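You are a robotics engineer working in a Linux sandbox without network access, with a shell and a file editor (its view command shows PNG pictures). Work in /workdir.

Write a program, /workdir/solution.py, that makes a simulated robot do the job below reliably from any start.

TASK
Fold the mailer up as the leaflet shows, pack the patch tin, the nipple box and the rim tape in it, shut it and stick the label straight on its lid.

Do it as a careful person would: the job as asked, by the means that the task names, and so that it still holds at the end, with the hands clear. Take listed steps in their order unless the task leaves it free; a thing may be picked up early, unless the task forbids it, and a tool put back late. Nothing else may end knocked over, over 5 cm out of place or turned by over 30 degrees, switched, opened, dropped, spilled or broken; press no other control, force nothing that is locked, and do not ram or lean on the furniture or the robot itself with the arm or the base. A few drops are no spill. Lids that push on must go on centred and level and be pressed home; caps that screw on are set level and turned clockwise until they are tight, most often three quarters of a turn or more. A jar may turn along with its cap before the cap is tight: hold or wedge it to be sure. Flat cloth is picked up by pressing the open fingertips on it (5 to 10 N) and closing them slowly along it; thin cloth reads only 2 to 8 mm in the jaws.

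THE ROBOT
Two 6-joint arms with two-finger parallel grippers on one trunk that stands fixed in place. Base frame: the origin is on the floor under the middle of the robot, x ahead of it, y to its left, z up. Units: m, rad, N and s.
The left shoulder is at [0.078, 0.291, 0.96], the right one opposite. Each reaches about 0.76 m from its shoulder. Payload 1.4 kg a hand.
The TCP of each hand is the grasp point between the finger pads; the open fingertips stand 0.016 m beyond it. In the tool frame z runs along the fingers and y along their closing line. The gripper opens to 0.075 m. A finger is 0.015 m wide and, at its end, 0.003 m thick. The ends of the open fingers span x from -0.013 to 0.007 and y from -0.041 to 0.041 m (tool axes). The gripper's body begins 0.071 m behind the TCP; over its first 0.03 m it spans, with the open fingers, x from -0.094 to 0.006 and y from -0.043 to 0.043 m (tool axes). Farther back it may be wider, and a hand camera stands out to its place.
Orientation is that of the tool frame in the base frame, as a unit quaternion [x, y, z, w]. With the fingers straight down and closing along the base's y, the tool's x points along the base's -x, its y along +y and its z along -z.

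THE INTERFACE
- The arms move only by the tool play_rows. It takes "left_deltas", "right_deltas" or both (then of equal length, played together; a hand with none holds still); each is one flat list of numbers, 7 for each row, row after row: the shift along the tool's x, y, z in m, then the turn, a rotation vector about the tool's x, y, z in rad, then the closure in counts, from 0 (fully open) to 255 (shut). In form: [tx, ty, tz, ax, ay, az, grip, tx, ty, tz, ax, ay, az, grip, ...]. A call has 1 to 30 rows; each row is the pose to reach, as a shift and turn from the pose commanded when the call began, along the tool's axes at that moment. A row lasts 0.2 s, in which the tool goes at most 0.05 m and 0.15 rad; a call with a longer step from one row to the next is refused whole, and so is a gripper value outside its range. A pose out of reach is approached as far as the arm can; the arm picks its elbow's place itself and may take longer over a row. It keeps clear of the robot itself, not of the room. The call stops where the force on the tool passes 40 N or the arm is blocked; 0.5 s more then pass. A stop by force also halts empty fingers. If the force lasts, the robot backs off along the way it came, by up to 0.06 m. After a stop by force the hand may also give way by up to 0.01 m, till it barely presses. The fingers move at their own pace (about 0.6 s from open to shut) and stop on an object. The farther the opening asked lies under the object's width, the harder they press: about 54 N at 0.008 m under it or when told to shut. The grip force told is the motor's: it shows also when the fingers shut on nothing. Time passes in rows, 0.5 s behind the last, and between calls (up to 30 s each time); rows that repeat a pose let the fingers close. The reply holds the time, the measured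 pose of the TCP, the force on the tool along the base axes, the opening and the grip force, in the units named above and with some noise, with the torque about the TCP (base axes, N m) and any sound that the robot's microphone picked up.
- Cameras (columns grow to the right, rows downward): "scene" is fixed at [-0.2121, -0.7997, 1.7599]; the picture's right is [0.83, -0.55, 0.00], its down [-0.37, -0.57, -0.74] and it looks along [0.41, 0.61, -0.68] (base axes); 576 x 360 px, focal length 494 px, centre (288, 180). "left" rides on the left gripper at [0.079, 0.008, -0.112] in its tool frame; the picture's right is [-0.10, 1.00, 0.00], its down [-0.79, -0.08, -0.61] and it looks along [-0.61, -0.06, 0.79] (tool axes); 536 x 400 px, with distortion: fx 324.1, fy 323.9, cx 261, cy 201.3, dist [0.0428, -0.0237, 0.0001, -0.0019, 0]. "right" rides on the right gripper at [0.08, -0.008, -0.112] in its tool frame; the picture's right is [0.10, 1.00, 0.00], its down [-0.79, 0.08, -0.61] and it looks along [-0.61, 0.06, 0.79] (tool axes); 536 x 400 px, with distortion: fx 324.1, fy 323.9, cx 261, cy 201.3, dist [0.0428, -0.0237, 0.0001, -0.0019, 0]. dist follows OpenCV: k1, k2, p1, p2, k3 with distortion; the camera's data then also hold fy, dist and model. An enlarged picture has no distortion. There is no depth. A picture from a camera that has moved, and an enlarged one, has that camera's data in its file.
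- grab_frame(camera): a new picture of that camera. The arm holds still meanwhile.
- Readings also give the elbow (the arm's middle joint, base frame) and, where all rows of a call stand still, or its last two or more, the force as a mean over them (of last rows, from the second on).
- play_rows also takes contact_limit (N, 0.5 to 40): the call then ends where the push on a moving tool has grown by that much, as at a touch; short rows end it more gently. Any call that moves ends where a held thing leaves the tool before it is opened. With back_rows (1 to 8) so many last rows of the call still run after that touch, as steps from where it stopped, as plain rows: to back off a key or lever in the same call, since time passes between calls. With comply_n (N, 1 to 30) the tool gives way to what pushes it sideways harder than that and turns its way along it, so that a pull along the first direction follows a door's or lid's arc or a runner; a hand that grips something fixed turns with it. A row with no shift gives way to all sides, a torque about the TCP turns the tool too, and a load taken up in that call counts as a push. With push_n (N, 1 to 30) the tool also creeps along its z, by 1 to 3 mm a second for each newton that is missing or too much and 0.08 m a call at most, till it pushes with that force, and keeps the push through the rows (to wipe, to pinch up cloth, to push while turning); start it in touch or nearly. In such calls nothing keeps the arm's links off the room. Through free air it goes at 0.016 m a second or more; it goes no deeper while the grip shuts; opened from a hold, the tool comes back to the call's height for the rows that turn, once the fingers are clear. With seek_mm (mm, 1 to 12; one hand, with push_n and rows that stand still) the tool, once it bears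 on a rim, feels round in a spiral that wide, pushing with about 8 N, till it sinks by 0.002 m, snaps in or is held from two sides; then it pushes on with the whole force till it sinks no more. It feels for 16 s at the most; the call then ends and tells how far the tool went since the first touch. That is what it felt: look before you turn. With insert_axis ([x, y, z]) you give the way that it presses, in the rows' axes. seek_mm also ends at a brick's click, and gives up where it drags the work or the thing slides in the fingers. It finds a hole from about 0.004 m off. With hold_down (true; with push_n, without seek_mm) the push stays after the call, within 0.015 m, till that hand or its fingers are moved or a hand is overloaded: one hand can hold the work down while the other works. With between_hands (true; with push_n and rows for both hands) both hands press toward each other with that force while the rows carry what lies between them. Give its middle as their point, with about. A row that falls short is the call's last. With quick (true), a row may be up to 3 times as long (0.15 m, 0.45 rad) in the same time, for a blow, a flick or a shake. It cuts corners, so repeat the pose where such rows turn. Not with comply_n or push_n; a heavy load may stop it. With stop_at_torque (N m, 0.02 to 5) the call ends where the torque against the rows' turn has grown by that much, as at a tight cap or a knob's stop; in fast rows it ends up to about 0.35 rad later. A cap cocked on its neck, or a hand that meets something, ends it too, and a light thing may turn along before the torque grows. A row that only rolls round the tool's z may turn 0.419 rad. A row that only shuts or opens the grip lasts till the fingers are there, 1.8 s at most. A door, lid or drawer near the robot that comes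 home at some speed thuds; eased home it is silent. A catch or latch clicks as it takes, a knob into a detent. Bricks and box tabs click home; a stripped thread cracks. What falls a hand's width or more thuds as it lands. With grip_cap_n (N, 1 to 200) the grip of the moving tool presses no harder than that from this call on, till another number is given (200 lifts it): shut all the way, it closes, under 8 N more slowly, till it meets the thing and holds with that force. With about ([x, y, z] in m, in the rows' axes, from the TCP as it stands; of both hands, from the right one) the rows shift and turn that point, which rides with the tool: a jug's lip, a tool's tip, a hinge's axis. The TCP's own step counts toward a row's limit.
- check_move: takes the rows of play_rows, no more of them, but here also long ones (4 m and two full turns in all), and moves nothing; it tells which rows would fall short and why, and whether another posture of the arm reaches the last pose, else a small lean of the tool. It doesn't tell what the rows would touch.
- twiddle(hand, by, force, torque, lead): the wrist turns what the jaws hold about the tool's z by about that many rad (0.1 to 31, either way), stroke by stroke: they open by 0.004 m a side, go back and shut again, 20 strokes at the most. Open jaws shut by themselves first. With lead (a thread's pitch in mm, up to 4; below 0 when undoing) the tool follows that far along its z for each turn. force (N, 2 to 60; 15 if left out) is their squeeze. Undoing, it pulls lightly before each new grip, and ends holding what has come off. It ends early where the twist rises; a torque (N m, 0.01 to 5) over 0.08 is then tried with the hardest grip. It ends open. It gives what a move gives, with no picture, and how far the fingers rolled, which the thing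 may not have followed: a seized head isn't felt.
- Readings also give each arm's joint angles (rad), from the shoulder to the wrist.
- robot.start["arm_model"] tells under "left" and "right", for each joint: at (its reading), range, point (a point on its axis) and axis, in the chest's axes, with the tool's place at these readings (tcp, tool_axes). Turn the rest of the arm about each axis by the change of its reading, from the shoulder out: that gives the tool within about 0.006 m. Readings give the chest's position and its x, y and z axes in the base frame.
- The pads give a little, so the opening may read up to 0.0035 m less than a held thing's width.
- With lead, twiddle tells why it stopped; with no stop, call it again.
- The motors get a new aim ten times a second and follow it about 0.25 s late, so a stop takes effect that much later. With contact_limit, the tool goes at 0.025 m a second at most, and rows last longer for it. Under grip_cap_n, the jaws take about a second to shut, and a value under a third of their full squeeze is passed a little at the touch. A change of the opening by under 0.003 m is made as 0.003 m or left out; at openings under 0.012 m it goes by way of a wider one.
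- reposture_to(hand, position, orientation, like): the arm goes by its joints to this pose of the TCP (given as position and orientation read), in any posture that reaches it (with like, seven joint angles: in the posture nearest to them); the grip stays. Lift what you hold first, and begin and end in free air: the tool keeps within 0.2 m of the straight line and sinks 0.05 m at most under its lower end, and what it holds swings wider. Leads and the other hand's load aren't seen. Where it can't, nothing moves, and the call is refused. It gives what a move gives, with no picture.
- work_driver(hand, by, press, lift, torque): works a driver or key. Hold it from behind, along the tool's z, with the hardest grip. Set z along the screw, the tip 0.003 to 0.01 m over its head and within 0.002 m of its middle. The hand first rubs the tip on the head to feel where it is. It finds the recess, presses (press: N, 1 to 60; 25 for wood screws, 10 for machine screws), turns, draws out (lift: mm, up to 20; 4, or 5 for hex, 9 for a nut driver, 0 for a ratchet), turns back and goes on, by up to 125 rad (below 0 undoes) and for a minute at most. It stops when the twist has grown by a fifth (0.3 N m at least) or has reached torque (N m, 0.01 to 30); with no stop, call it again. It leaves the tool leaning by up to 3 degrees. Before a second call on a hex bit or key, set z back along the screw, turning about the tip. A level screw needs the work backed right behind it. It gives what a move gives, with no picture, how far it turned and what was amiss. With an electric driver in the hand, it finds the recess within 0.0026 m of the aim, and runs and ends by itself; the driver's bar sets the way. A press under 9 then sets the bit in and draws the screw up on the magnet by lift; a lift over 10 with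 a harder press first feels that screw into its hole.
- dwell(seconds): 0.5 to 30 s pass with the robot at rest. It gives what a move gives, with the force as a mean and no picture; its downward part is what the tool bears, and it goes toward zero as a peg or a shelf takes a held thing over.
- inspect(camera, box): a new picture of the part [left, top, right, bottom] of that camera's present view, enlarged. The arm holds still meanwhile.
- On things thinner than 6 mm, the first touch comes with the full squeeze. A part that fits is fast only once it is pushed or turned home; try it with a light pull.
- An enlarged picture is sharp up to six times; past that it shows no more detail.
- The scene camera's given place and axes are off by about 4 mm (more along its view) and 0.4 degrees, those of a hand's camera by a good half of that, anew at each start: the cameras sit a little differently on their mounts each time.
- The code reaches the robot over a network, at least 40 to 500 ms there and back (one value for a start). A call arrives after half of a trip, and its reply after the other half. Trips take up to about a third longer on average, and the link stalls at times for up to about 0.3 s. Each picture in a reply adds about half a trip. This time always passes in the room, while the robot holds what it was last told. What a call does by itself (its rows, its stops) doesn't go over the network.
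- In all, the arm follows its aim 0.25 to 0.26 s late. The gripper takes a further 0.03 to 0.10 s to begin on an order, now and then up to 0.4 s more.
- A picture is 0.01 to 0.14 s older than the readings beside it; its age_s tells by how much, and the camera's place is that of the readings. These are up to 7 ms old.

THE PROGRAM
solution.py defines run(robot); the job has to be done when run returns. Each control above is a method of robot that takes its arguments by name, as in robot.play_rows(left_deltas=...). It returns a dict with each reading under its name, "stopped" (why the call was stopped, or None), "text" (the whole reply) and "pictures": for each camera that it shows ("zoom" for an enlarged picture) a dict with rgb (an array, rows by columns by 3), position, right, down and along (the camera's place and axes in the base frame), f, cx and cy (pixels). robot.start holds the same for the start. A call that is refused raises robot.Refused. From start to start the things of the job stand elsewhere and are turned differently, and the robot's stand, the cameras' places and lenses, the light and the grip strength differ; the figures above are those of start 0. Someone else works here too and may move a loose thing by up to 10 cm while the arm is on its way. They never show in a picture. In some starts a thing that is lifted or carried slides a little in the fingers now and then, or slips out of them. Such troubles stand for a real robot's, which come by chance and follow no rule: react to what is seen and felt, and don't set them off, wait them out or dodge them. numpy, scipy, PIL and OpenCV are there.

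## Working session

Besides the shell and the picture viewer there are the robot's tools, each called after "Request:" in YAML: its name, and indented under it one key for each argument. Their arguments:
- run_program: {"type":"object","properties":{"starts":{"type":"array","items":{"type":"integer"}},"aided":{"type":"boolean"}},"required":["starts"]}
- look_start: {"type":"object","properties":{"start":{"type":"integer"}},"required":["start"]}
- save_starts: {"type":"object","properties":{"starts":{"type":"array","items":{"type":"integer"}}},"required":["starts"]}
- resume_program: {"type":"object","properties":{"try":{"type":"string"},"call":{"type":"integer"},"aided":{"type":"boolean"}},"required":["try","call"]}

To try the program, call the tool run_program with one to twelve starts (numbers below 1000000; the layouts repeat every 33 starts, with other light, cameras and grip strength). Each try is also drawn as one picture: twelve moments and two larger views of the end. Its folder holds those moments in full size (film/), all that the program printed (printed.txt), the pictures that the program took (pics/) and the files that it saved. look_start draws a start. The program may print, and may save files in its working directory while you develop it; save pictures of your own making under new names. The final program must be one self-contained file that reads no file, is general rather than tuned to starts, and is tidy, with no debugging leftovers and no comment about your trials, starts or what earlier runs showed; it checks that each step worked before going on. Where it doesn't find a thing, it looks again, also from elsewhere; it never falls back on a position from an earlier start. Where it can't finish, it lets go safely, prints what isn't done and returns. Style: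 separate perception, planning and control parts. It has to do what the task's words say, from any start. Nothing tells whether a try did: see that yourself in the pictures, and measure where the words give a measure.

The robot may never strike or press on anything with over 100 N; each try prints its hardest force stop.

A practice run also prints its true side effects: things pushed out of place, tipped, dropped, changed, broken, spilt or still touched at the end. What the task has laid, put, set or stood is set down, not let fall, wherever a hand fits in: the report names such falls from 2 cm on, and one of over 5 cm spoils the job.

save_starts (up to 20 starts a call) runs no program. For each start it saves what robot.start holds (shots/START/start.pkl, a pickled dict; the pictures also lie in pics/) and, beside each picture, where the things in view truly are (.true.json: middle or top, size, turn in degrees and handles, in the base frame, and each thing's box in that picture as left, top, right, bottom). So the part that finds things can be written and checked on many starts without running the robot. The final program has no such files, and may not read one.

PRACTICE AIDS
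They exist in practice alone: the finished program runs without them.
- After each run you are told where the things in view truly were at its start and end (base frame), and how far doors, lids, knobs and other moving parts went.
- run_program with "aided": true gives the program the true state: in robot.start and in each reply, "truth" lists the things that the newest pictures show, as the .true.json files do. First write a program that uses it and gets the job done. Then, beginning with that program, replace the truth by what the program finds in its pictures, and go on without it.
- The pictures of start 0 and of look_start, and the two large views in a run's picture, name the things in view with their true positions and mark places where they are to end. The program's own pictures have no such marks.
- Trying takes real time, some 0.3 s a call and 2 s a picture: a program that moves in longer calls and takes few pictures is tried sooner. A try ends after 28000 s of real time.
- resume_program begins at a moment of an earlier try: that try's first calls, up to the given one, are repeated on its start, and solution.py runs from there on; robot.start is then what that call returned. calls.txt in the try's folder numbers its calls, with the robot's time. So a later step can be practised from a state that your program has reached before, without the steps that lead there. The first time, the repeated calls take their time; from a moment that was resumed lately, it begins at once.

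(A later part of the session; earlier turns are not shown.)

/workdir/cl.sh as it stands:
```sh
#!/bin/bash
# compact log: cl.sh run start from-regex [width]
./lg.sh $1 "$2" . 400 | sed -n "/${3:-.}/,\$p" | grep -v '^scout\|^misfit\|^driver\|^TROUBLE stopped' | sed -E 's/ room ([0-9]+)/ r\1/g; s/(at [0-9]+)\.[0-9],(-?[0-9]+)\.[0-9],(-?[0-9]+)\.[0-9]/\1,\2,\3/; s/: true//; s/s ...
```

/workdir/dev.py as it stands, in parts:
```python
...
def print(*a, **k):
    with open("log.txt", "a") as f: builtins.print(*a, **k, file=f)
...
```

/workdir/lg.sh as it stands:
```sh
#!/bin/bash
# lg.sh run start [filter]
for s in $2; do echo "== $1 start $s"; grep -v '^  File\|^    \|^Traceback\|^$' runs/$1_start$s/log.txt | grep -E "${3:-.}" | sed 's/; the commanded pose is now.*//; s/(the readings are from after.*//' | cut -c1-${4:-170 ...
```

```bash
cd /workdir && sed -n '/^class Space/,$p' p/d_space.py; ./cl.sh 089 11 '== stick' 150 | cut -c1-140; python3 -c "
import cv2,glob,numpy as np
fs=[f for f in sorted(glob.glob('runs/089_start11/s*.png'),key=lambda f:int(f.split('/s')[-1].split('_')[0])) if any(k in f for k in ('peeled','laid','released'))]
print(len(fs)); fs=fs[:6]+fs[-3:]
ims=[cv2.resize(cv2.imread(f),(480,320)) for f in fs]
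cv2.imwrite('v/a.png',np.vstack([np.hstack(ims[i:i+3]) for i in (0,3,6)]))"
```

```text
class Space:
    """Tells how much clearance postures have from the table, the robot and the things that stand about."""

    def __init__(self, table):
        self.table, self.front = table, 0.0
        self.things = {}

    def fixed(self, without=()):
        return np.vstack([np.zeros((0, 3))] + [points for name, points in self.things.items() if name not in without])

    def own_margin(self, arm, q, T, opening):
        """Clearance from the joints' limits, the table (but for the fingertips), the upper arm and the robot's stand.
        The robot guards its stand by the motors' readings, and as if the jaws were open."""
        local = np.vstack(hand_parts(opening))
        hand = apply(T, local)
        starts, ends = arm.linkage.bones(q)
        joints, shoulder, upper = ends[..., 2:, :], starts[..., :1, :], ends[..., :1, :] - starts[..., :1, :]
        along = (dot(hand - shoulder, upper) / dot(upper, upper)).clip(-0.2, 1)
        low = hand[..., 2] - self.table + np.interp(local[:, 2], [-0.04, -0.012, 0.016], [0, 0.01, 1])
        guarded = apply(arm.linkage.forward(q)[0], np.vstack(hand_parts(OPEN)))
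        hand_room = np.minimum.reduce([low, stand_distance(guarded), norm(hand - shoulder - along[..., None] * upper) - 0.056])
        joint_room = np.minimum(joints[..., 2] - self.table, stand_distance(joints)) - BONE_RADII[2:]
        return np.minimum.reduce([arm.linkage.room(q) * 0.12, hand_room.min(-1), joint_room.min(-1)])

    @staticmethod
    def hand_margin(T, opening, points, fingers=True):
        """Clearance of the hand from the points."""
        if not len(points):
            return np.full(T.shape[:-2], 1.0)
        local = apply(inv(T).astype(np.float32), points.astype(np.float32))
        distance = body_distance(local, opening)
        return (np.minimum(distance, finger_distance(local, opening)) if fingers else distance).min(-1)

    def arm_margin(self, arm, q, T, opening, points, fingers=True):
        """Clearance of the hand and the arm from the points."""
        bones = line_distance(points, *arm.linkage.bones(q)) - BONE_RADII
        return np.minimum(self.hand_margin(T, opening, points, fingers), bones.min(-1))

    def margin(self, arm, T, opening, points, touched=None, other=None, q=None, spare=0.0):
        """The least of all clearances for each pose. The fingers may meet the points in `touched`;
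        `other` are points on the other arm. The robot's own limits count as so much roomier as `spare` says."""
        shape = T.shape[:-2]
        T = T.reshape(-1, 4, 4)
        q = arm.solve(T) if q is None else q.reshape(-1, 6)
        result = self.own_margin(arm, q, T, opening) + spare
        for group, fingers, kept in ((other, True, 0.018 - spare), (points, True, 0.0), (touched, False, 0.0)):
            alive = np.flatnonzero(result > -0.004)
            for i in (np.array_split(alive, len(alive) // 200 + 1) if group is not None and len(alive) else ()):
                result[i] = np.minimum(result[i], self.arm_margin(arm, q[i], T[i], opening, group, fingers) - kept)
        return result.reshape(shape)

    def route(self, arm, goal, opening, points, other):
        """Legs from the arm's aim to the goal posture: out of the narrows, through free air, and into the narrows."""
        def margin(q):
            T = arm.true(q)
            load = apply(T, TIP[None] if arm.load is None else arm.load)
            room = np.minimum(self.margin(arm, T, opening, points, other=other, q=q, spare=0.012), load[..., 2].min(-1) - self.table)
            return room if arm.load is None else np.minimum(room, np.minimum(tree.query(load)[0], stand_distance(load)).min(-1))

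        def stand_off(q):
            if margin(q) > 0.028:
                return q
            ways = unit(grid(*[(-1, -0.4, 0, 0.4, 1)] * 2, (0, 0.4, 1)).T)
            tracks = arm.solve(pose(ways[:, None] * np.linspace(0.01, 0.07, 7)[:, None]) @ arm.true(q))
            room = margin(tracks).clip(None, 0.028)
            best = np.argmax(room.sum(1) + 3 * room.min(1) + 2 * room[:, -1])
            return tracks[best, room[best].argmax()]

        def clear(wanted, a, b):
            q = np.linspace(a, b, 4 + int(np.abs(b - a).max() / 0.05))
            return all(margin(q[offset::4]).min() > wanted for offset in (2, 0, 1, 3))

        def detour(*vias):
            return np.abs(np.diff([start, *vias, end], axis=0) * [1, 1, 1, 0.6, 0.6, 0.3]).sum()

        tree = cKDTree(np.vstack([points, other]))
        start, end = stand_off(arm.aim_q), stand_off(goal)
        for wanted in np.minimum((0.022, 0.012), margin(np.array([start, end])).min() - 0.003):
            if clear(wanted, start, end):
                return [start], [end], [goal]
            stray = RANDOM.uniform(0.2, 1.6, (600, 1)) * (RANDOM.normal(size=(600, 6)) * [0.06, 0.06, 0.04, 0.25, 0.25, 0.25] + [0, 0, 0.08, 0, 0, 0])
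            middle = arm.true(start + RANDOM.uniform(-0.2, 1.2, (600, 1)).clip(0, 1) * (end - start))
            q = arm.solve(pose(middle[:, :3, 3] + stray[:, :3], rot(stray[:, 3:]) @ middle[:, :3, :3]))
            vias, near, far = sorted(q[margin(q) > wanted + 0.005], key=detour), [], []
            for via in vias[:20] + vias[20::4]:
                reached, leads_on = clear(wanted, start, via), clear(wanted, via, end)
                if reached and leads_on:
                    return [start], [via, end], [goal]
                near, far = near + [via] * reached, far + [via] * leads_on
            for pair in sorted(itertools.product(near, far), key=lambda pair: detour(*pair))[::1 + len(near) * len(far) // 120]:
                if clear(wanted, *pair):
                    return [start], [*pair, end], [goal]
        raise Trouble(f"the {arm.side} hand finds no free way to {np.round(arm.true(goal)[:3, 3], 3)}")
== stick_label
locate label [320.8 330.7] -96 0.84
peel left None [59,0.012,0.007,25,17,18,15,-1] r7 | right lid [118,0.021,-0.533] r20 
still label [(array([ 4.6,-1.7]),0.73),(array([ 1.3,-5.3]),0.85)]
 peeled true label [-472.3 -71.3 128.5] yaw -11.3 53 [0.81,0.911]
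 laid true label [ 7. -4.8 84.5] yaw 0.7 7 [0.804,0.828]
laid [14.2 10.4 0. 0. 0. 0. ] 0.83
 laid true label [ -7.9 -14.9 84.5] yaw 0.7 8 [0.804,0.829]
laid [15.3 10.6 0. 0. 0. -0.5] 0.78
 laid true label [-22.8 -26.1 84.5] yaw 0.7 8 [0.804,0.828]
laid [14.8 10.3 0. 0. 0. -0.3] 0.78
 laid true label [-37.7 -36.3 84.5] yaw 1.7 8 [0.803,0.828]
laid [14.8 10.3 0. 0. 0. -0.4] 0.77
 released true label [-74.4 -59.7 90.5] yaw 1.7 18 [0.803,0.841]
tap right lid [0.0,-0.003,0.089] r24 
[1204] t=2440 s115: at 383,-129,-0 0.58 
 end true label [-278.6 -116. 195.5] yaw -149.4 90 [0.859,0.994]
label [ 13.7 -37.9 0. 0. 0. 1.4] 0.28
<run_path>.Trouble: the label does not sit straight on the lid
11
```

View /workdir/v/a.png

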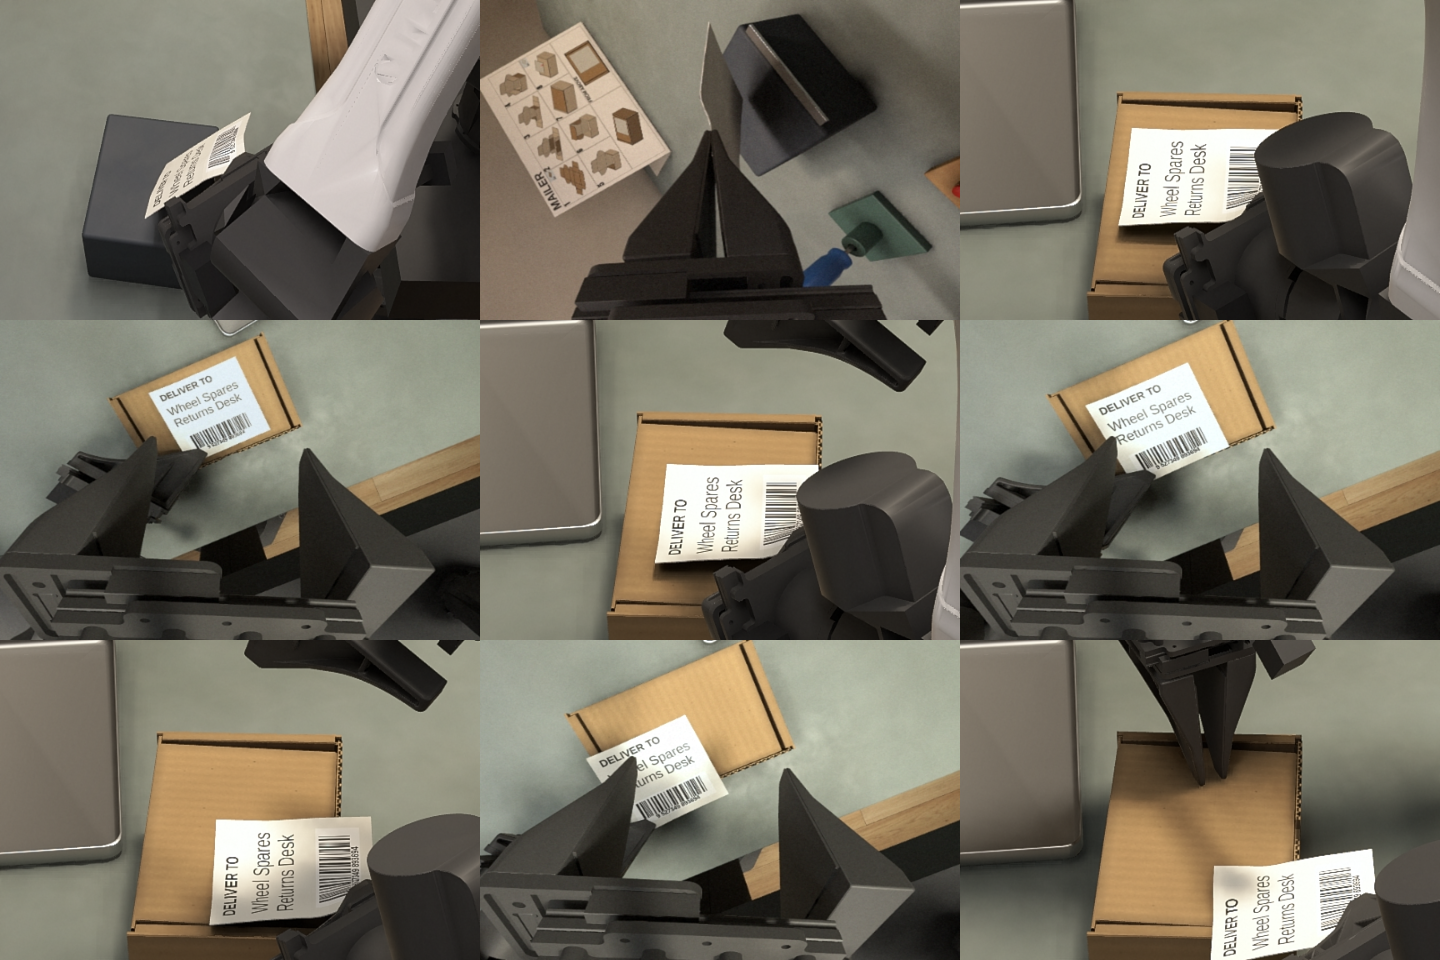

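```bash
cd /workdir && cat p/f_things.py; cat off.py; ls runs/089_start11/*.view | tail -5; ls runs/089_start11/*.pkl | sort -V | tail -3; sed -n '/^def label_place/,/^def /p;/^def bent_corner/,/^$/p' p/c_model.py
```

```text
# ---------------------------------------------------------------- perception: the other things

LIGHT, YELLOW, GREEN, BLUE = np.array([(1, 1, 1), (1.5, 1.5, -3), (-1.5, 3, -1.5), (-3, 0, 3)]) / 3


class Pattern:
    """How a thing's flat top looks. Each mark is an outline (mm), a colour that is stronger within it than around it,
    and the contrast at which it counts in full. `period` is the turn after which the pattern looks the same."""

    def __init__(self, height, marks, period=360, where=None):
        rims = [rim_points(outline * MM, np.clip(cv2.arcLength(outline.astype(np.float32), True) / 22, 6, 12) * MM) for outline, _, _ in marks]
        points, ways = (np.vstack(part) for part in zip(*rims))
        kept = where(points) if where else slice(None)
        self.marks = np.repeat(np.eye(len(marks)), [len(rim[0]) for rim in rims], 0)[kept]
        self.colours = self.marks @ [colour / contrast for _, colour, contrast in marks]
        self.points, self.outward = vec(*points[kept].T, 0), vec(ways[kept, 1], -ways[kept, 0], 0)
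        self.height, self.period, self.radius = height, period, norm(self.points).max()

    def score(self, views, T, width=0.0012):
        """How well the views bear the pattern out at each pose, 1 at best. Colours are taken `width` either side of the lines."""
        total, count = np.zeros((2, len(T), self.marks.shape[1]))
        pairs = np.vstack([self.points - width * self.outward, self.points + width * self.outward])
        for view in views:
            distance = np.median(norm(T[:, :3, 3] - view.T[:3, 3]))
            soft = cv2.GaussianBlur(view.rgb.astype(np.float32), (0, 0), max(0.5, 0.45 * width * view.f[0] / distance))
            near = np.flatnonzero((np.abs(view.project(T[:, :3, 3]) - view.size / 2) < 0.6 * view.size).all(1))
            for part in np.array_split(near, len(near) // 4000 + 1):
                pixels = view.project(apply(T[part], pairs)).reshape(len(part), 2, len(self.points), 2)
                (within, beyond), seen = np.moveaxis(sample(soft, pixels), 1, 0), view.shows(pixels).all(1)
                contrast = dot(within - beyond, self.colours) / ((within + beyond) @ LIGHT + 30)
                total[part] += (np.tanh(contrast) * seen) @ self.marks
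                count[part] += seen @ self.marks
        scores = total / np.maximum(count, 0.75 * self.marks.sum(0))
        return (scores.mean(1) + scores.min(1)) / 2

    def find(self, views, places, like=None):
        """The pattern's likeliest level pose at or near these points, which lie up to a quarter of its radius apart, and its score.
        `like` is a pose that is known to be turned about the same way."""
        step = self.radius / 4
        turns = np.arange(0, max(self.period, 1), 20.0) if like is None else heading(like) + np.array([-20, 0, 20])
        T = (pose(places)[:, None] @ turn(EZ, turns)).reshape(-1, 4, 4)
        for kept in (40, 12, 4, 1, 1):
            T = T[np.argsort(-self.score(views, T, np.clip(0.6 * step, 0.0012, 0.009)))[:kept]]
            step /= 2.2
            x, y, angle = grid(*[np.arange(-2, 3) * step] * 2, np.degrees(np.arange(-2, 3) * step / self.radius) if self.period else [0])
            T = (T[:, None] @ shift(x, y) @ turn(EZ, angle)).reshape(-1, 4, 4)
        scores = self.score(views, T)
        return T[scores.argmax()], scores.max()

    def area(self, middle, span):
        """Places for `find` within a span (in x and y) of a point."""
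        step = self.radius / 4
        return vec(*middle[:2], self.height) + grid(*[np.arange(-int(half / step), int(half / step) + 1) * step for half in np.broadcast_to(span, 2)], [0]).T


CIRCLE = vec(cosd(np.arange(0, 360, 20)), sind(np.arange(0, 360, 20))) / 2
PRINT, BARCODE = SQUARE * (49, 15) + (0, 7.5), SQUARE * (67, 18) + (0, -24)
SURE = 0.48


def label_pattern(height, raised=0):
    """The label at this height; without its front row and one side, if that side's corner is raised."""
    flat = (lambda P: (raised * P[:, 0] < THIRD[0] / 2) & (P[:, 1] > -THIRD[1] / 2 - 0.003)) if raised else None
    return Pattern(height, [(SQUARE * LABEL / MM, LIGHT, 0.2), (BARCODE, -LIGHT, 0.08)][:1 if raised else 2], where=flat)


PATTERNS = {
    "rim tape": Pattern(TABLE + 0.02, [(CIRCLE * 52.6, YELLOW, 0.25), (CIRCLE * 32, -YELLOW, 0.25)], 0),
    "nipple box": Pattern(TABLE + 0.021, [(SQUARE * (58, 40), LIGHT, 0.15), (PRINT, -LIGHT, 0.15), (PRINT, BLUE, 0.06)]),
    "patch tin": Pattern(TABLE + 0.02, [(SQUARE * (70, 42), GREEN, 0.15), (SQUARE * (55, 16) + (0, 7.5), LIGHT, 0.15)]),
    "label": label_pattern(TABLE + 0.075)}


def find_driver(views):
    """The foot of the blue driver that stands upright on the bench, or None if no view shows it."""
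    feet = grid(np.arange(0.2, 0.7, 0.004), np.arange(-0.75, 0.75, 0.004), [TABLE]).T
    handle, votes = feet[:, None] + np.linspace(0.075, 0.115, 5)[:, None] * EZ, 0
    for view in views:
        pixels = view.project(handle)
        red, green, blue = np.moveaxis(sample(cv2.GaussianBlur(view.rgb.astype(np.float32), (0, 0), 1.5), pixels), -1, 0)
        votes = votes + (np.clip((blue - (red + green) / 2) / (blue + 20) / 0.15 - 1, -0.3, 1) * view.shows(pixels)).mean(1)
    best = (votes > 0.9 * votes.max()) & (norm(feet - feet[votes.argmax()]) < 0.04)
    print("driver", feet[best].mean(0) * 1000, votes.max())  # dev
    return feet[best].mean(0) if votes.max() > 0.45 else None
import glob, pickle, sys, time, json
for f in sorted(glob.glob("/workdir/p/[a-y]_*.py")): exec(open(f).read())
np.set_printoptions(precision=3, suppress=True, linewidth=200)
class Dummy:
    def __init__(s, n=3): s.start = pickle.load(open(f'/workdir/shots/{n}/start.pkl', 'rb')); s.n = 0
exec(open('/workdir/dev.py').read()); del print; np.set_printoptions(precision=3)
import tools
def pic(p): return View(tools.load(p))
def truth_of(n):
    out={}
    for c in ('scene','left','right'):
        d=json.load(open(f'/workdir/shots/{n}/pics/000_{c}.true.json'))
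        for t in (d if isinstance(d,list) else d['things']): out[t['name']]=t
    return list(out.values())
runs/089_start11/s80_locate.view
runs/089_start11/s84_locate.view
runs/089_start11/s85_locate.view
runs/089_start11/s86_locate.view
runs/089_start11/s90_locate.view
runs/089_start11/s99.pkl
runs/089_start11/s102.pkl
runs/089_start11/s115.pkl
def bent_corner(side, roll, tilt):
    """The frame of a front corner of the label when its side is raised by `roll` and its front by `tilt`."""
    return shift(side * THIRD[0] / 2) @ turn(EY, -side * roll) @ shift(0, -THIRD[1] / 2) @ turn(EX, -tilt)

def label_place(mailer):
    """Where the label belongs on the shut lid."""
    return mailer.T @ shift(0.012, 0, PANELS["back"].length + CARD / 2)
```

```bash
cd /workdir && ls && wc -l p/*.py && cat p/k_fold.py
```

```text
__pycache__
an1.py
an2.py
an3.py
an4.py
an5.py
an6.py
b.sh
calall.pkl
cl.sh
dev.py
ed.py
geo.py
hs.py
lg.sh
off.py
outl.py
p
pics
recal.py
rect.py
rl.sh
runs
shots
solution.py
src
start0
sv.py
t1.py
t_a.py
t_b.py
t_body.py
t_body2.py
t_c.py
t_d.py
t_e.py
t_f.py
t_find.py
t_g.py
t_h.py
t_i.py
t_j.py
t_k.py
t_l.py
t_look.py
t_m.py
t_meet.py
t_meet2.py
t_n.py
t_o.py
t_p.py
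t_q.py
t_r.py
tools.py
top.py
truth.py
v
x
   171 p/a_geo.py
   153 p/b_arm.py
   186 p/c_model.py
   161 p/d_space.py
   122 p/e_rig.py
   344 p/f_see.py
    86 p/f_things.py
    49 p/g_eyes.py
    78 p/h_plan.py
   615 p/i_strokes.py
   184 p/j_job.py
   340 p/k_fold.py
   128 p/l_steps.py
    17 p/z_run.py
  2634 total


class Hands(Bench):
    """The ways to move and bend the card, the spares and the label."""

    def planned(self, plan, wish):
        """What the plan gives for the mailer where it lies, or else after it was moved to a better place."""
        for _ in range(4):
            stroke = plan(self.planner, self.mailer)
            if stroke:
                return stroke
            self.relocate(plan, np.array([*wish, -90]))
        raise NoRoom("the hands find no room for the work")

    def relocate(self, plan, wish):
        """Slides the mailer to a place near the wished one where the plan has room to spare."""
        mailer, planner, slide = self.mailer, self.planner, Slide(self.mailer, self.space)
        if "lid" in self.firm:
            raise NoRoom("the hands find no room at the shut mailer")
        how, work = (planner.carry, partial(self.lead, linger=0)) if mailer["front"] > 60 else (planner.shove, self.shove)
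        model = plan(Planner(Space(TABLE), planner.arms), mailer.bent({}, slide.poses(wish)))
        places = slide.places(wish, np.vstack([np.zeros((0, 3))] + [stroke.swept() for stroke in (model, model and model.hold) if stroke]))
        for need, count in ((0.009, 25), (0.006, 60), (0.004, 120)):
            planner.need = need
            stroke = first(plan(planner, mailer.bent({}, slide.poses(goal))) and how(mailer, slide.way(goal)) for goal in places[:count])
            planner.need = 0.004
            if stroke:
                return work(stroke)
        raise NoRoom("there is no place on the table where the hands reach the work")

    def reach(self, stroke):
        """Takes the hand to where the stroke begins; an idle hand that is in its way goes to rest first."""
        arm, T = stroke.arm, stroke.poses
        for high in (False, True):
            if self.holder is None and self.space.arm_margin(arm, arm.solve(T), T, OPEN, self.others(arm)).min() < 0.035:
                self.rest(self.rig.other(arm), high)
        self.go(arm, T[0], stroke.openings[0])
        if self.holder is None:
            self.confirm()

    def let_go(self):
        """Frees the hands after a mishap. What a hand carries is first taken back and set down."""
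        rig, self.holder = self.rig, None
        for arm in rig.arms:
            with contextlib.suppress(Trouble):
                if arm.load is not None and arm.width > 0.02:
                    rig.retreat(arm, np.inf)
                    rig.move(arm, shift(z=TABLE - apply(arm.at, arm.load)[:, 2].min()) @ arm.at, contact_limit=10)
                arm.load = None
                if arm.opening < arm.width - MM:
                    rig.grip(arm, arm.width + 0.012)
                if self.space.margin(arm, arm.at, arm.opening, self.obstacles(), spare=0.05) < 0.015:
                    rig.retreat(arm)

    def shove(self, stroke):
        """Presses on the flat card and drags it along."""
        rig, arm, down = self.rig, stroke.arm, stroke["down"]
        drag = 6 * unit(np.gradient(place(down, TIP), axis=0) * [1, 1, 0]) * np.linspace(0.5, 1, len(down))[:, None]
        self.reach(stroke)
        rig.move(arm, down[0], arm.pushing(down[0], -8 * EZ), speed=0.04)
        rig.move(arm, arm.pushing(down, drag - 8 * EZ), speed=0.06, spin=0.3)
        self.mailer = stroke.shapes[-1]
        rig.move(arm, arm.at, shift(z=0.05) @ down[-1])
        self.look()

    @contextlib.contextmanager
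    def held(self, hold):
        """One hand presses the mailer on the table while the other works."""
        rig, arm, T = self.rig, hold.arm, hold["down"][0]
        self.reach(hold)
        rig.move(arm, T, arm.pushing(T, -12 * EZ), speed=0.04)
        self.holder = arm
        yield
        self.holder = None
        rig.move(arm, T, hold["in"])

    @contextlib.contextmanager
    def gripped(self, hold):
        """One hand holds the mailer by a wall while the other works."""
        rig, arm = self.rig, hold.arm
        self.reach(hold)
        rig.trim(arm, hold["in"][0], 0.002)
        rig.move(arm, hold["over"], speed=0.04)
        rig.trim(arm, hold["over"][0])
        rig.grip(arm, 0, grip_cap_n=30)
        rig.move(arm, hold["there"][0], speed=0.03, spin=0.3)
        self.holder = arm
        yield
        self.holder = None
        rig.move(arm, hold["there"][-1])
        rig.grip(arm, hold.opening("out"))
        rig.move(arm, hold["out"])

    def pinch(self, stroke, margin):
        """Raises a lying panel: the jaws come down with this margin to its edge, squeeze it, and the hand rolls over."""
        rig, arm, span = self.rig, stroke.arm, stroke.opening("in")
        roll = pose(margin * self.mailer.crease(stroke.panel)[:3, 0]) @ stroke["roll"]
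        above, pivot = shift(z=0.004) @ roll[0], min(EY / 2, -EY / 2, key=lambda side: place(roll[-1], side)[2])
        self.reach(stroke)
        rig.move(arm, above, speed=0.05)
        rig.move(arm, rig.trim(arm, above) @ shift(z=-0.001) @ roll[0], speed=0.02)
        rig.move(arm, arm.pushing(roll[0], -11 * EZ, TIP + span * pivot / 2), speed=0.03)
        rig.grip(arm, 0, grip_cap_n=8)
        state(self, arm, "pinched %.0f" % (margin * 1e3))  # dev
        width = max(arm.width, span - 0.012)
        roll = roll @ pose((span - width) * pivot)
        rig.move(arm, arm.pushing(roll[1:], -10 * EZ, TIP + width * pivot), spin=0.4)
        rig.wait(2)
        rig.move(arm, roll[-1])
        rig.grip(arm, span)
        rig.move(arm, shift(z=0.04) @ arm.aim)
        self.mailer = self.mailer.bent({stroke.panel: sprung(stroke.shapes[-1][stroke.panel])})
        self.look(stroke.panel)

    def sweep(self, stroke, force, linger):
        """Pushes a panel over with the shut fingers while the other hand holds the mailer.
        Where the fold may be stopped by the card itself, the last part goes step by step."""
        rig, arm, there, shapes = self.rig, stroke.arm, stroke["there"], stroke.shapes_in("there")
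        push = np.array([shape.frame(stroke.panel)[:3, 1] for shape in shapes])
        aims = arm.pushing(there, push * force * np.linspace(0.2, 1, len(there))[:, None])
        free = [shape["front"] < 136 for shape in shapes]
        with self.held(stroke.hold):
            self.reach(stroke)
            rig.trim(arm, stroke["in"][0], 0.002)
            rig.move(arm, stroke["under"], there[0], aims[free], speed=0.035, spin=0.4)
            if not all(free):
                rig.bear(arm, aims[sum(free):], 24)
            rig.wait(linger)
            rig.move(arm, stroke["back"][len(free) - sum(free):], stroke["back"][-1] @ shift(z=-0.03))
        self.mailer = self.mailer.bent({stroke.panel: sprung(145)})
        self.look(stroke.panel)

    def lead(self, stroke, linger, squeeze=30):
        """Takes a panel by its faces, leads it along the stroke and lets it go."""
        rig, arm, there = self.rig, stroke.arm, stroke["there"]
        with self.gripped(stroke.hold) if stroke.hold else contextlib.nullcontext():
            self.reach(stroke)
            rig.trim(arm, stroke["in"][0], 0.002)
            rig.move(arm, stroke["over"], speed=0.04)
            rig.move(arm, there[0], opening=0, grip_cap_n=squeeze, speed=0.03)
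            rig.move(arm, there, speed=0.06, spin=0.4)
            rig.trim(arm, there[-1], 0.003)
            if linger:
                rig.wait(linger)
                rig.move(arm, stroke["back"], speed=0.1)
            rig.grip(arm, stroke.opening("open"))
            rig.move(arm, stroke["out"])
        self.mailer = stroke.shapes[-1]
        self.look(*lineage(stroke.panel))

    def follow(self, stroke, *stages, exact=False):
        """Goes through stages in which the jaws' opening changes from station to station."""
        rig, arm, allowance = self.rig, stroke.arm, np.eye(4)
        for name, T, opening in zip(stroke.stages, stroke.poses, stroke.openings):
            if name in stages:
                rows = rig.rows(arm, allowance @ T, 0.06)
                rig.play(arm, rows, np.linspace(arm.opening, opening, len(rows) + 1)[1:], grip_cap_n=25)
                if exact:
                    allowance = rig.trim(arm, T, 0.002)
                if VERBOSE: state(self, arm, name); shot(self, name, (0, 0, 90), 0.26)  # dev

    def roll(self, stroke):
        """Raises a side wall and rolls its top and inner wall over the ears."""
        rig, arm, hold, side = self.rig, stroke.arm, stroke.hold, stroke.panel[1]
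        (start, raised, upright), whole, rig.clicks = hold["there"], "home" in stroke.stages, 0
        with self.gripped(hold):
            if stroke.shapes[0].T[2, 3] > self.mailer.T[2, 3] + MM:
                rig.move(hold.arm, raised, speed=0.03, spin=0.2)
            self.reach(stroke)
            rig.trim(arm, stroke["in"][0], 0.002)
            if "under" in stroke.stages:
                rig.move(arm, stroke["under"], stroke["lift"], speed=0.04)
            rig.move(hold.arm, hold.arm.pushing(start, -5 * EZ), speed=0.03, spin=0.2)
            self.follow(stroke, "over")
            rig.move(hold.arm, hold.arm.pushing(upright, -5 * EZ), speed=0.03, spin=0.2)
            self.follow(stroke, "bend")
            shot(self, "before")  # dev
            if whole:
                self.seat_tabs(stroke)
            else:
                self.follow(stroke, "out")
        shot(self, "let go")  # dev
        self.mailer = hold.shapes[-1] if rig.clicks else self.mailer.bent(rolled(side, 50, 106 if whole else 40))
        self.look(*lineage(stroke.panel), "front", "back")

    def seat_tabs(self, stroke):
        """Closes the double wall and strokes it down, so that its tabs find the slots, and presses on its top till they click."""
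        rig, arm, (high,), (home,) = self.rig, stroke.arm, stroke["high"], stroke["home"]
        felt = rig.trim(arm, stroke["bend"][-1], 0.002)
        for tries_left, squeeze in zip((3, 2, 1, 0), (18, 40, 14, 40)):
            rig.move(arm, felt @ high, speed=0.015, opening=0, grip_cap_n=squeeze)
            felt = pose((place(arm.at, TIP) - place(high, TIP)) * [1, 1, 0])
            rig.move(arm, felt @ arm.pushing(home, -3 * EZ), speed=0.015)
            state(self, arm); shot(self, "slid")  # dev
            rig.grip(arm, stroke.opening("clear"))
            rig.move(arm, felt @ high, felt @ stroke["clear"])
            above, top = felt @ stroke["top"]
            rig.move(arm, above, opening=0, grip_cap_n=30)
            allowance = rig.trim(arm, above)
            rig.move(arm, allowance @ top, allowance @ arm.pushing(top, -9 * EZ), speed=0.02)
            state(self, arm); shot(self, "pressed")  # dev
            rig.move(arm, allowance @ top, above)
            if rig.clicks or not tries_left:
                break
            rig.move(arm, felt @ stroke["clear"], opening=stroke.opening("clear"))
            rig.move(arm, shift(z=-0.04) @ arm.aim, contact_limit=8)
            if place(arm.at, TIP)[2] > place(top, TIP)[2] - 0.018:
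                break
        rig.move(arm, stroke["out"])

    def crimp(self, stroke):
        """Folds a wing far over, onto the lid, so that it springs back to square."""
        rig, arm = self.rig, stroke.arm
        with self.gripped(stroke.hold):
            self.reach(stroke)
            rig.trim(arm, stroke["in"][0], 0.002)
            self.follow(stroke, "over")
            rig.wait(3)
            rig.grip(arm, stroke.opening("out"))
            rig.move(arm, stroke["out"], speed=0.06)
        self.mailer = stroke.shapes[-1]
        self.look(stroke.panel)

    def tuck(self, stroke):
        """Brings the lid down with its flap behind the front wall."""
        rig, arm = self.rig, stroke.arm
        self.reach(stroke)
        rig.trim(arm, stroke["in"][0], 0.002)
        self.follow(stroke, "over", "pinch", "shut", exact=True)
        rig.move(arm, arm.pushing(stroke["shut"][-1], -6 * EZ), speed=0.02)
        rig.wait(3)
        rig.move(arm, stroke["shut"][-1], stroke["out"])
        self.mailer = stroke.shapes[-1]
        self.look("lid", "flap")

    def still_there(self, name, top, arm):
        """Makes sure that a spare or the label lies where it was seen, now that the hand has come."""
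        pattern, spot = PATTERNS[name], top[:3, 3]
        found = [pattern.find([view], pattern.area(spot, 0.01), top) for view in (self.eyes.hand(arm), self.eyes.scene(spot[None], 0.12))]
        print("still", name, [((T[:2, 3] - spot[:2]) * 1000, round(float(score), 2)) for T, score in found])  # dev
        if not any(score > 0.6 * SURE and norm(T[:3, 3] - spot) < 0.016 for T, score in found):
            raise Trouble(f"the {name} has been moved")

    def transfer(self, stroke, spare):
        """Takes a spare up and sets it down; gives its new pose."""
        rig, arm, pick, down = self.rig, stroke.arm, stroke["pick"][0], stroke["set"][0]
        self.reach(stroke)
        rig.trim(arm, stroke["in"][0], 0.002)
        shot(self, "in", arm=arm)  # dev
        self.still_there(spare.name, spare.top, arm)
        rig.move(arm, shift(z=0.02) @ pick)
        allowance = rig.trim(arm, shift(z=0.02) @ pick)
        rig.move(arm, allowance @ shift(z=0.002) @ pick, speed=0.015, contact_limit=12)
        if gap(arm.at, pick)[0] > 0.007:
            raise Trouble(f"the fingers do not get round the {spare.name}")
        rig.trim(arm, pick)
        rig.grip(arm, 0, grip_cap_n=14)
        state(self, arm, "picked")  # dev
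        rig.move(arm, stroke["lift"])
        self.check_grip(arm, spare)
        arm.load = apply(inv(pick), spare.points())
        self.space.things.pop(spare.name)
        self.go(arm, stroke["above"][0])
        rig.move(arm, stroke["down"][0])
        allowance = rig.trim(arm, stroke["down"][0])
        self.check_grip(arm, spare)
        rig.move(arm, allowance @ stroke["down"][1:], speed=0.05)
        allowance = rig.trim(arm, shift(z=0.004) @ down)
        rig.move(arm, allowance @ shift(z=-0.001) @ down, speed=0.02)
        state(self, arm, "set"); shot(self, "set")  # dev
        rig.grip(arm, arm.width + 0.009)
        arm.load = None
        rig.move(arm, allowance @ stroke["out"], speed=0.06)
        return down @ inv(pick) @ spare.T

    @staticmethod
    def check_grip(arm, spare):
        if arm.width < spare.size[1] - 0.012:
            raise Trouble(f"the {spare.name} is not in the jaws")

    def peel(self, stroke):
        """Takes the label by a corner and peels it off the feeder; gives the allowance for the arm's sag."""
        rig, arm = self.rig, stroke.arm
        self.reach(stroke)
        rig.trim(arm, stroke["in"][0])
        self.still_there("label", self.label, arm)
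        rig.move(arm, stroke["take"][0], speed=0.03)
        allowance = rig.trim(arm, stroke["take"][0])
        rig.grip(arm, 0, grip_cap_n=30)
        rig.wait(1)
        rig.move(arm, allowance @ stroke["peel"], speed=0.02, spin=0.2)
        lshot(self, "peeled", place(arm.at, TIP), w=0.13); lshot(self, "peeled", None, arm)  # dev

    def lay(self, stroke):
        """Lays the held label on the lid, again and again till the other hand sees it in its place; gives its pose."""
        rig, arm, goal = self.rig, stroke.arm, label_place(self.mailer)
        pattern = label_pattern(goal[2, 3], stroke.side)
        self.holder, arm.load = arm, apply(inv(stroke["lay"][-1]) @ goal, vec(*rim_points(SQUARE * LABEL, 0.02)[0].T, 0))
        self.go(arm, stroke["above"][0])
        arm.load, amends = None, np.eye(4)
        for tries_left in (3, 2, 1, 0):
            for T in amends @ np.concatenate([stroke["above"], stroke["lay"]]):
                rig.move(arm, T, speed=0.025, spin=0.2)
                rig.trim(arm, T)
            view = self.overlook(goal[:3, 3], arm=rig.other(arm))
            seen, score = pattern.find([view], pattern.area(goal[:3, 3], 0.04), goal)
            lshot(self, "laid", goal[:3, 3], w=0.11); keepview(view, "laid"); print("laid", untwist(inv(goal) @ seen) * [1e3, 1e3, 1e3, 0, 0, 57.3], "%.2f" % score)  # dev
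            if score < 0.6 * SURE:
                raise Trouble("the label is not in the hand")
            miss = untwist(inv(goal) @ seen)
            if not tries_left or (np.abs(miss[[0, 1, 5]]) < [0.007, 0.003, 0.035]).all():
                return seen
            rig.move(arm, amends @ stroke["lay"][::-1], amends @ stroke["above"][::-1], speed=0.025, spin=0.2)
            amends = goal @ inv(seen) @ amends

    @contextlib.contextmanager
    def pressed(self, arm, above, down):
        """The fingertips press on the label meanwhile."""
        self.rig.move(arm, above)
        allowance = self.rig.trim(arm, above, 0.002)
        self.rig.move(arm, allowance @ down, allowance @ arm.pushing(down, -6 * EZ), speed=0.035)
        yield
        self.rig.move(arm, allowance @ down, allowance @ above)

    def release(self, stroke):
        """The other hand presses the laid label's far side on, and the hand that holds it slides off."""
        rig, arm, hold = self.rig, stroke.arm, stroke.hold
        self.reach(hold)
        with self.pressed(hold.arm, hold["in"][0], hold["down"][0]):
            rig.grip(arm, stroke.opening("open"))
            rig.move(arm, arm.aim @ shift(z=-0.045), speed=0.02)
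            lshot(self, "released", label_place(self.mailer)[:3, 3], w=0.11)  # dev
        self.holder = None
        self.rest_both()

    def tap(self, stroke):
        self.reach(stroke)
        for above, down in zip(stroke["in"], stroke["down"]):
            with self.pressed(stroke.arm, above, down):
                self.rig.wait(0.5)
```

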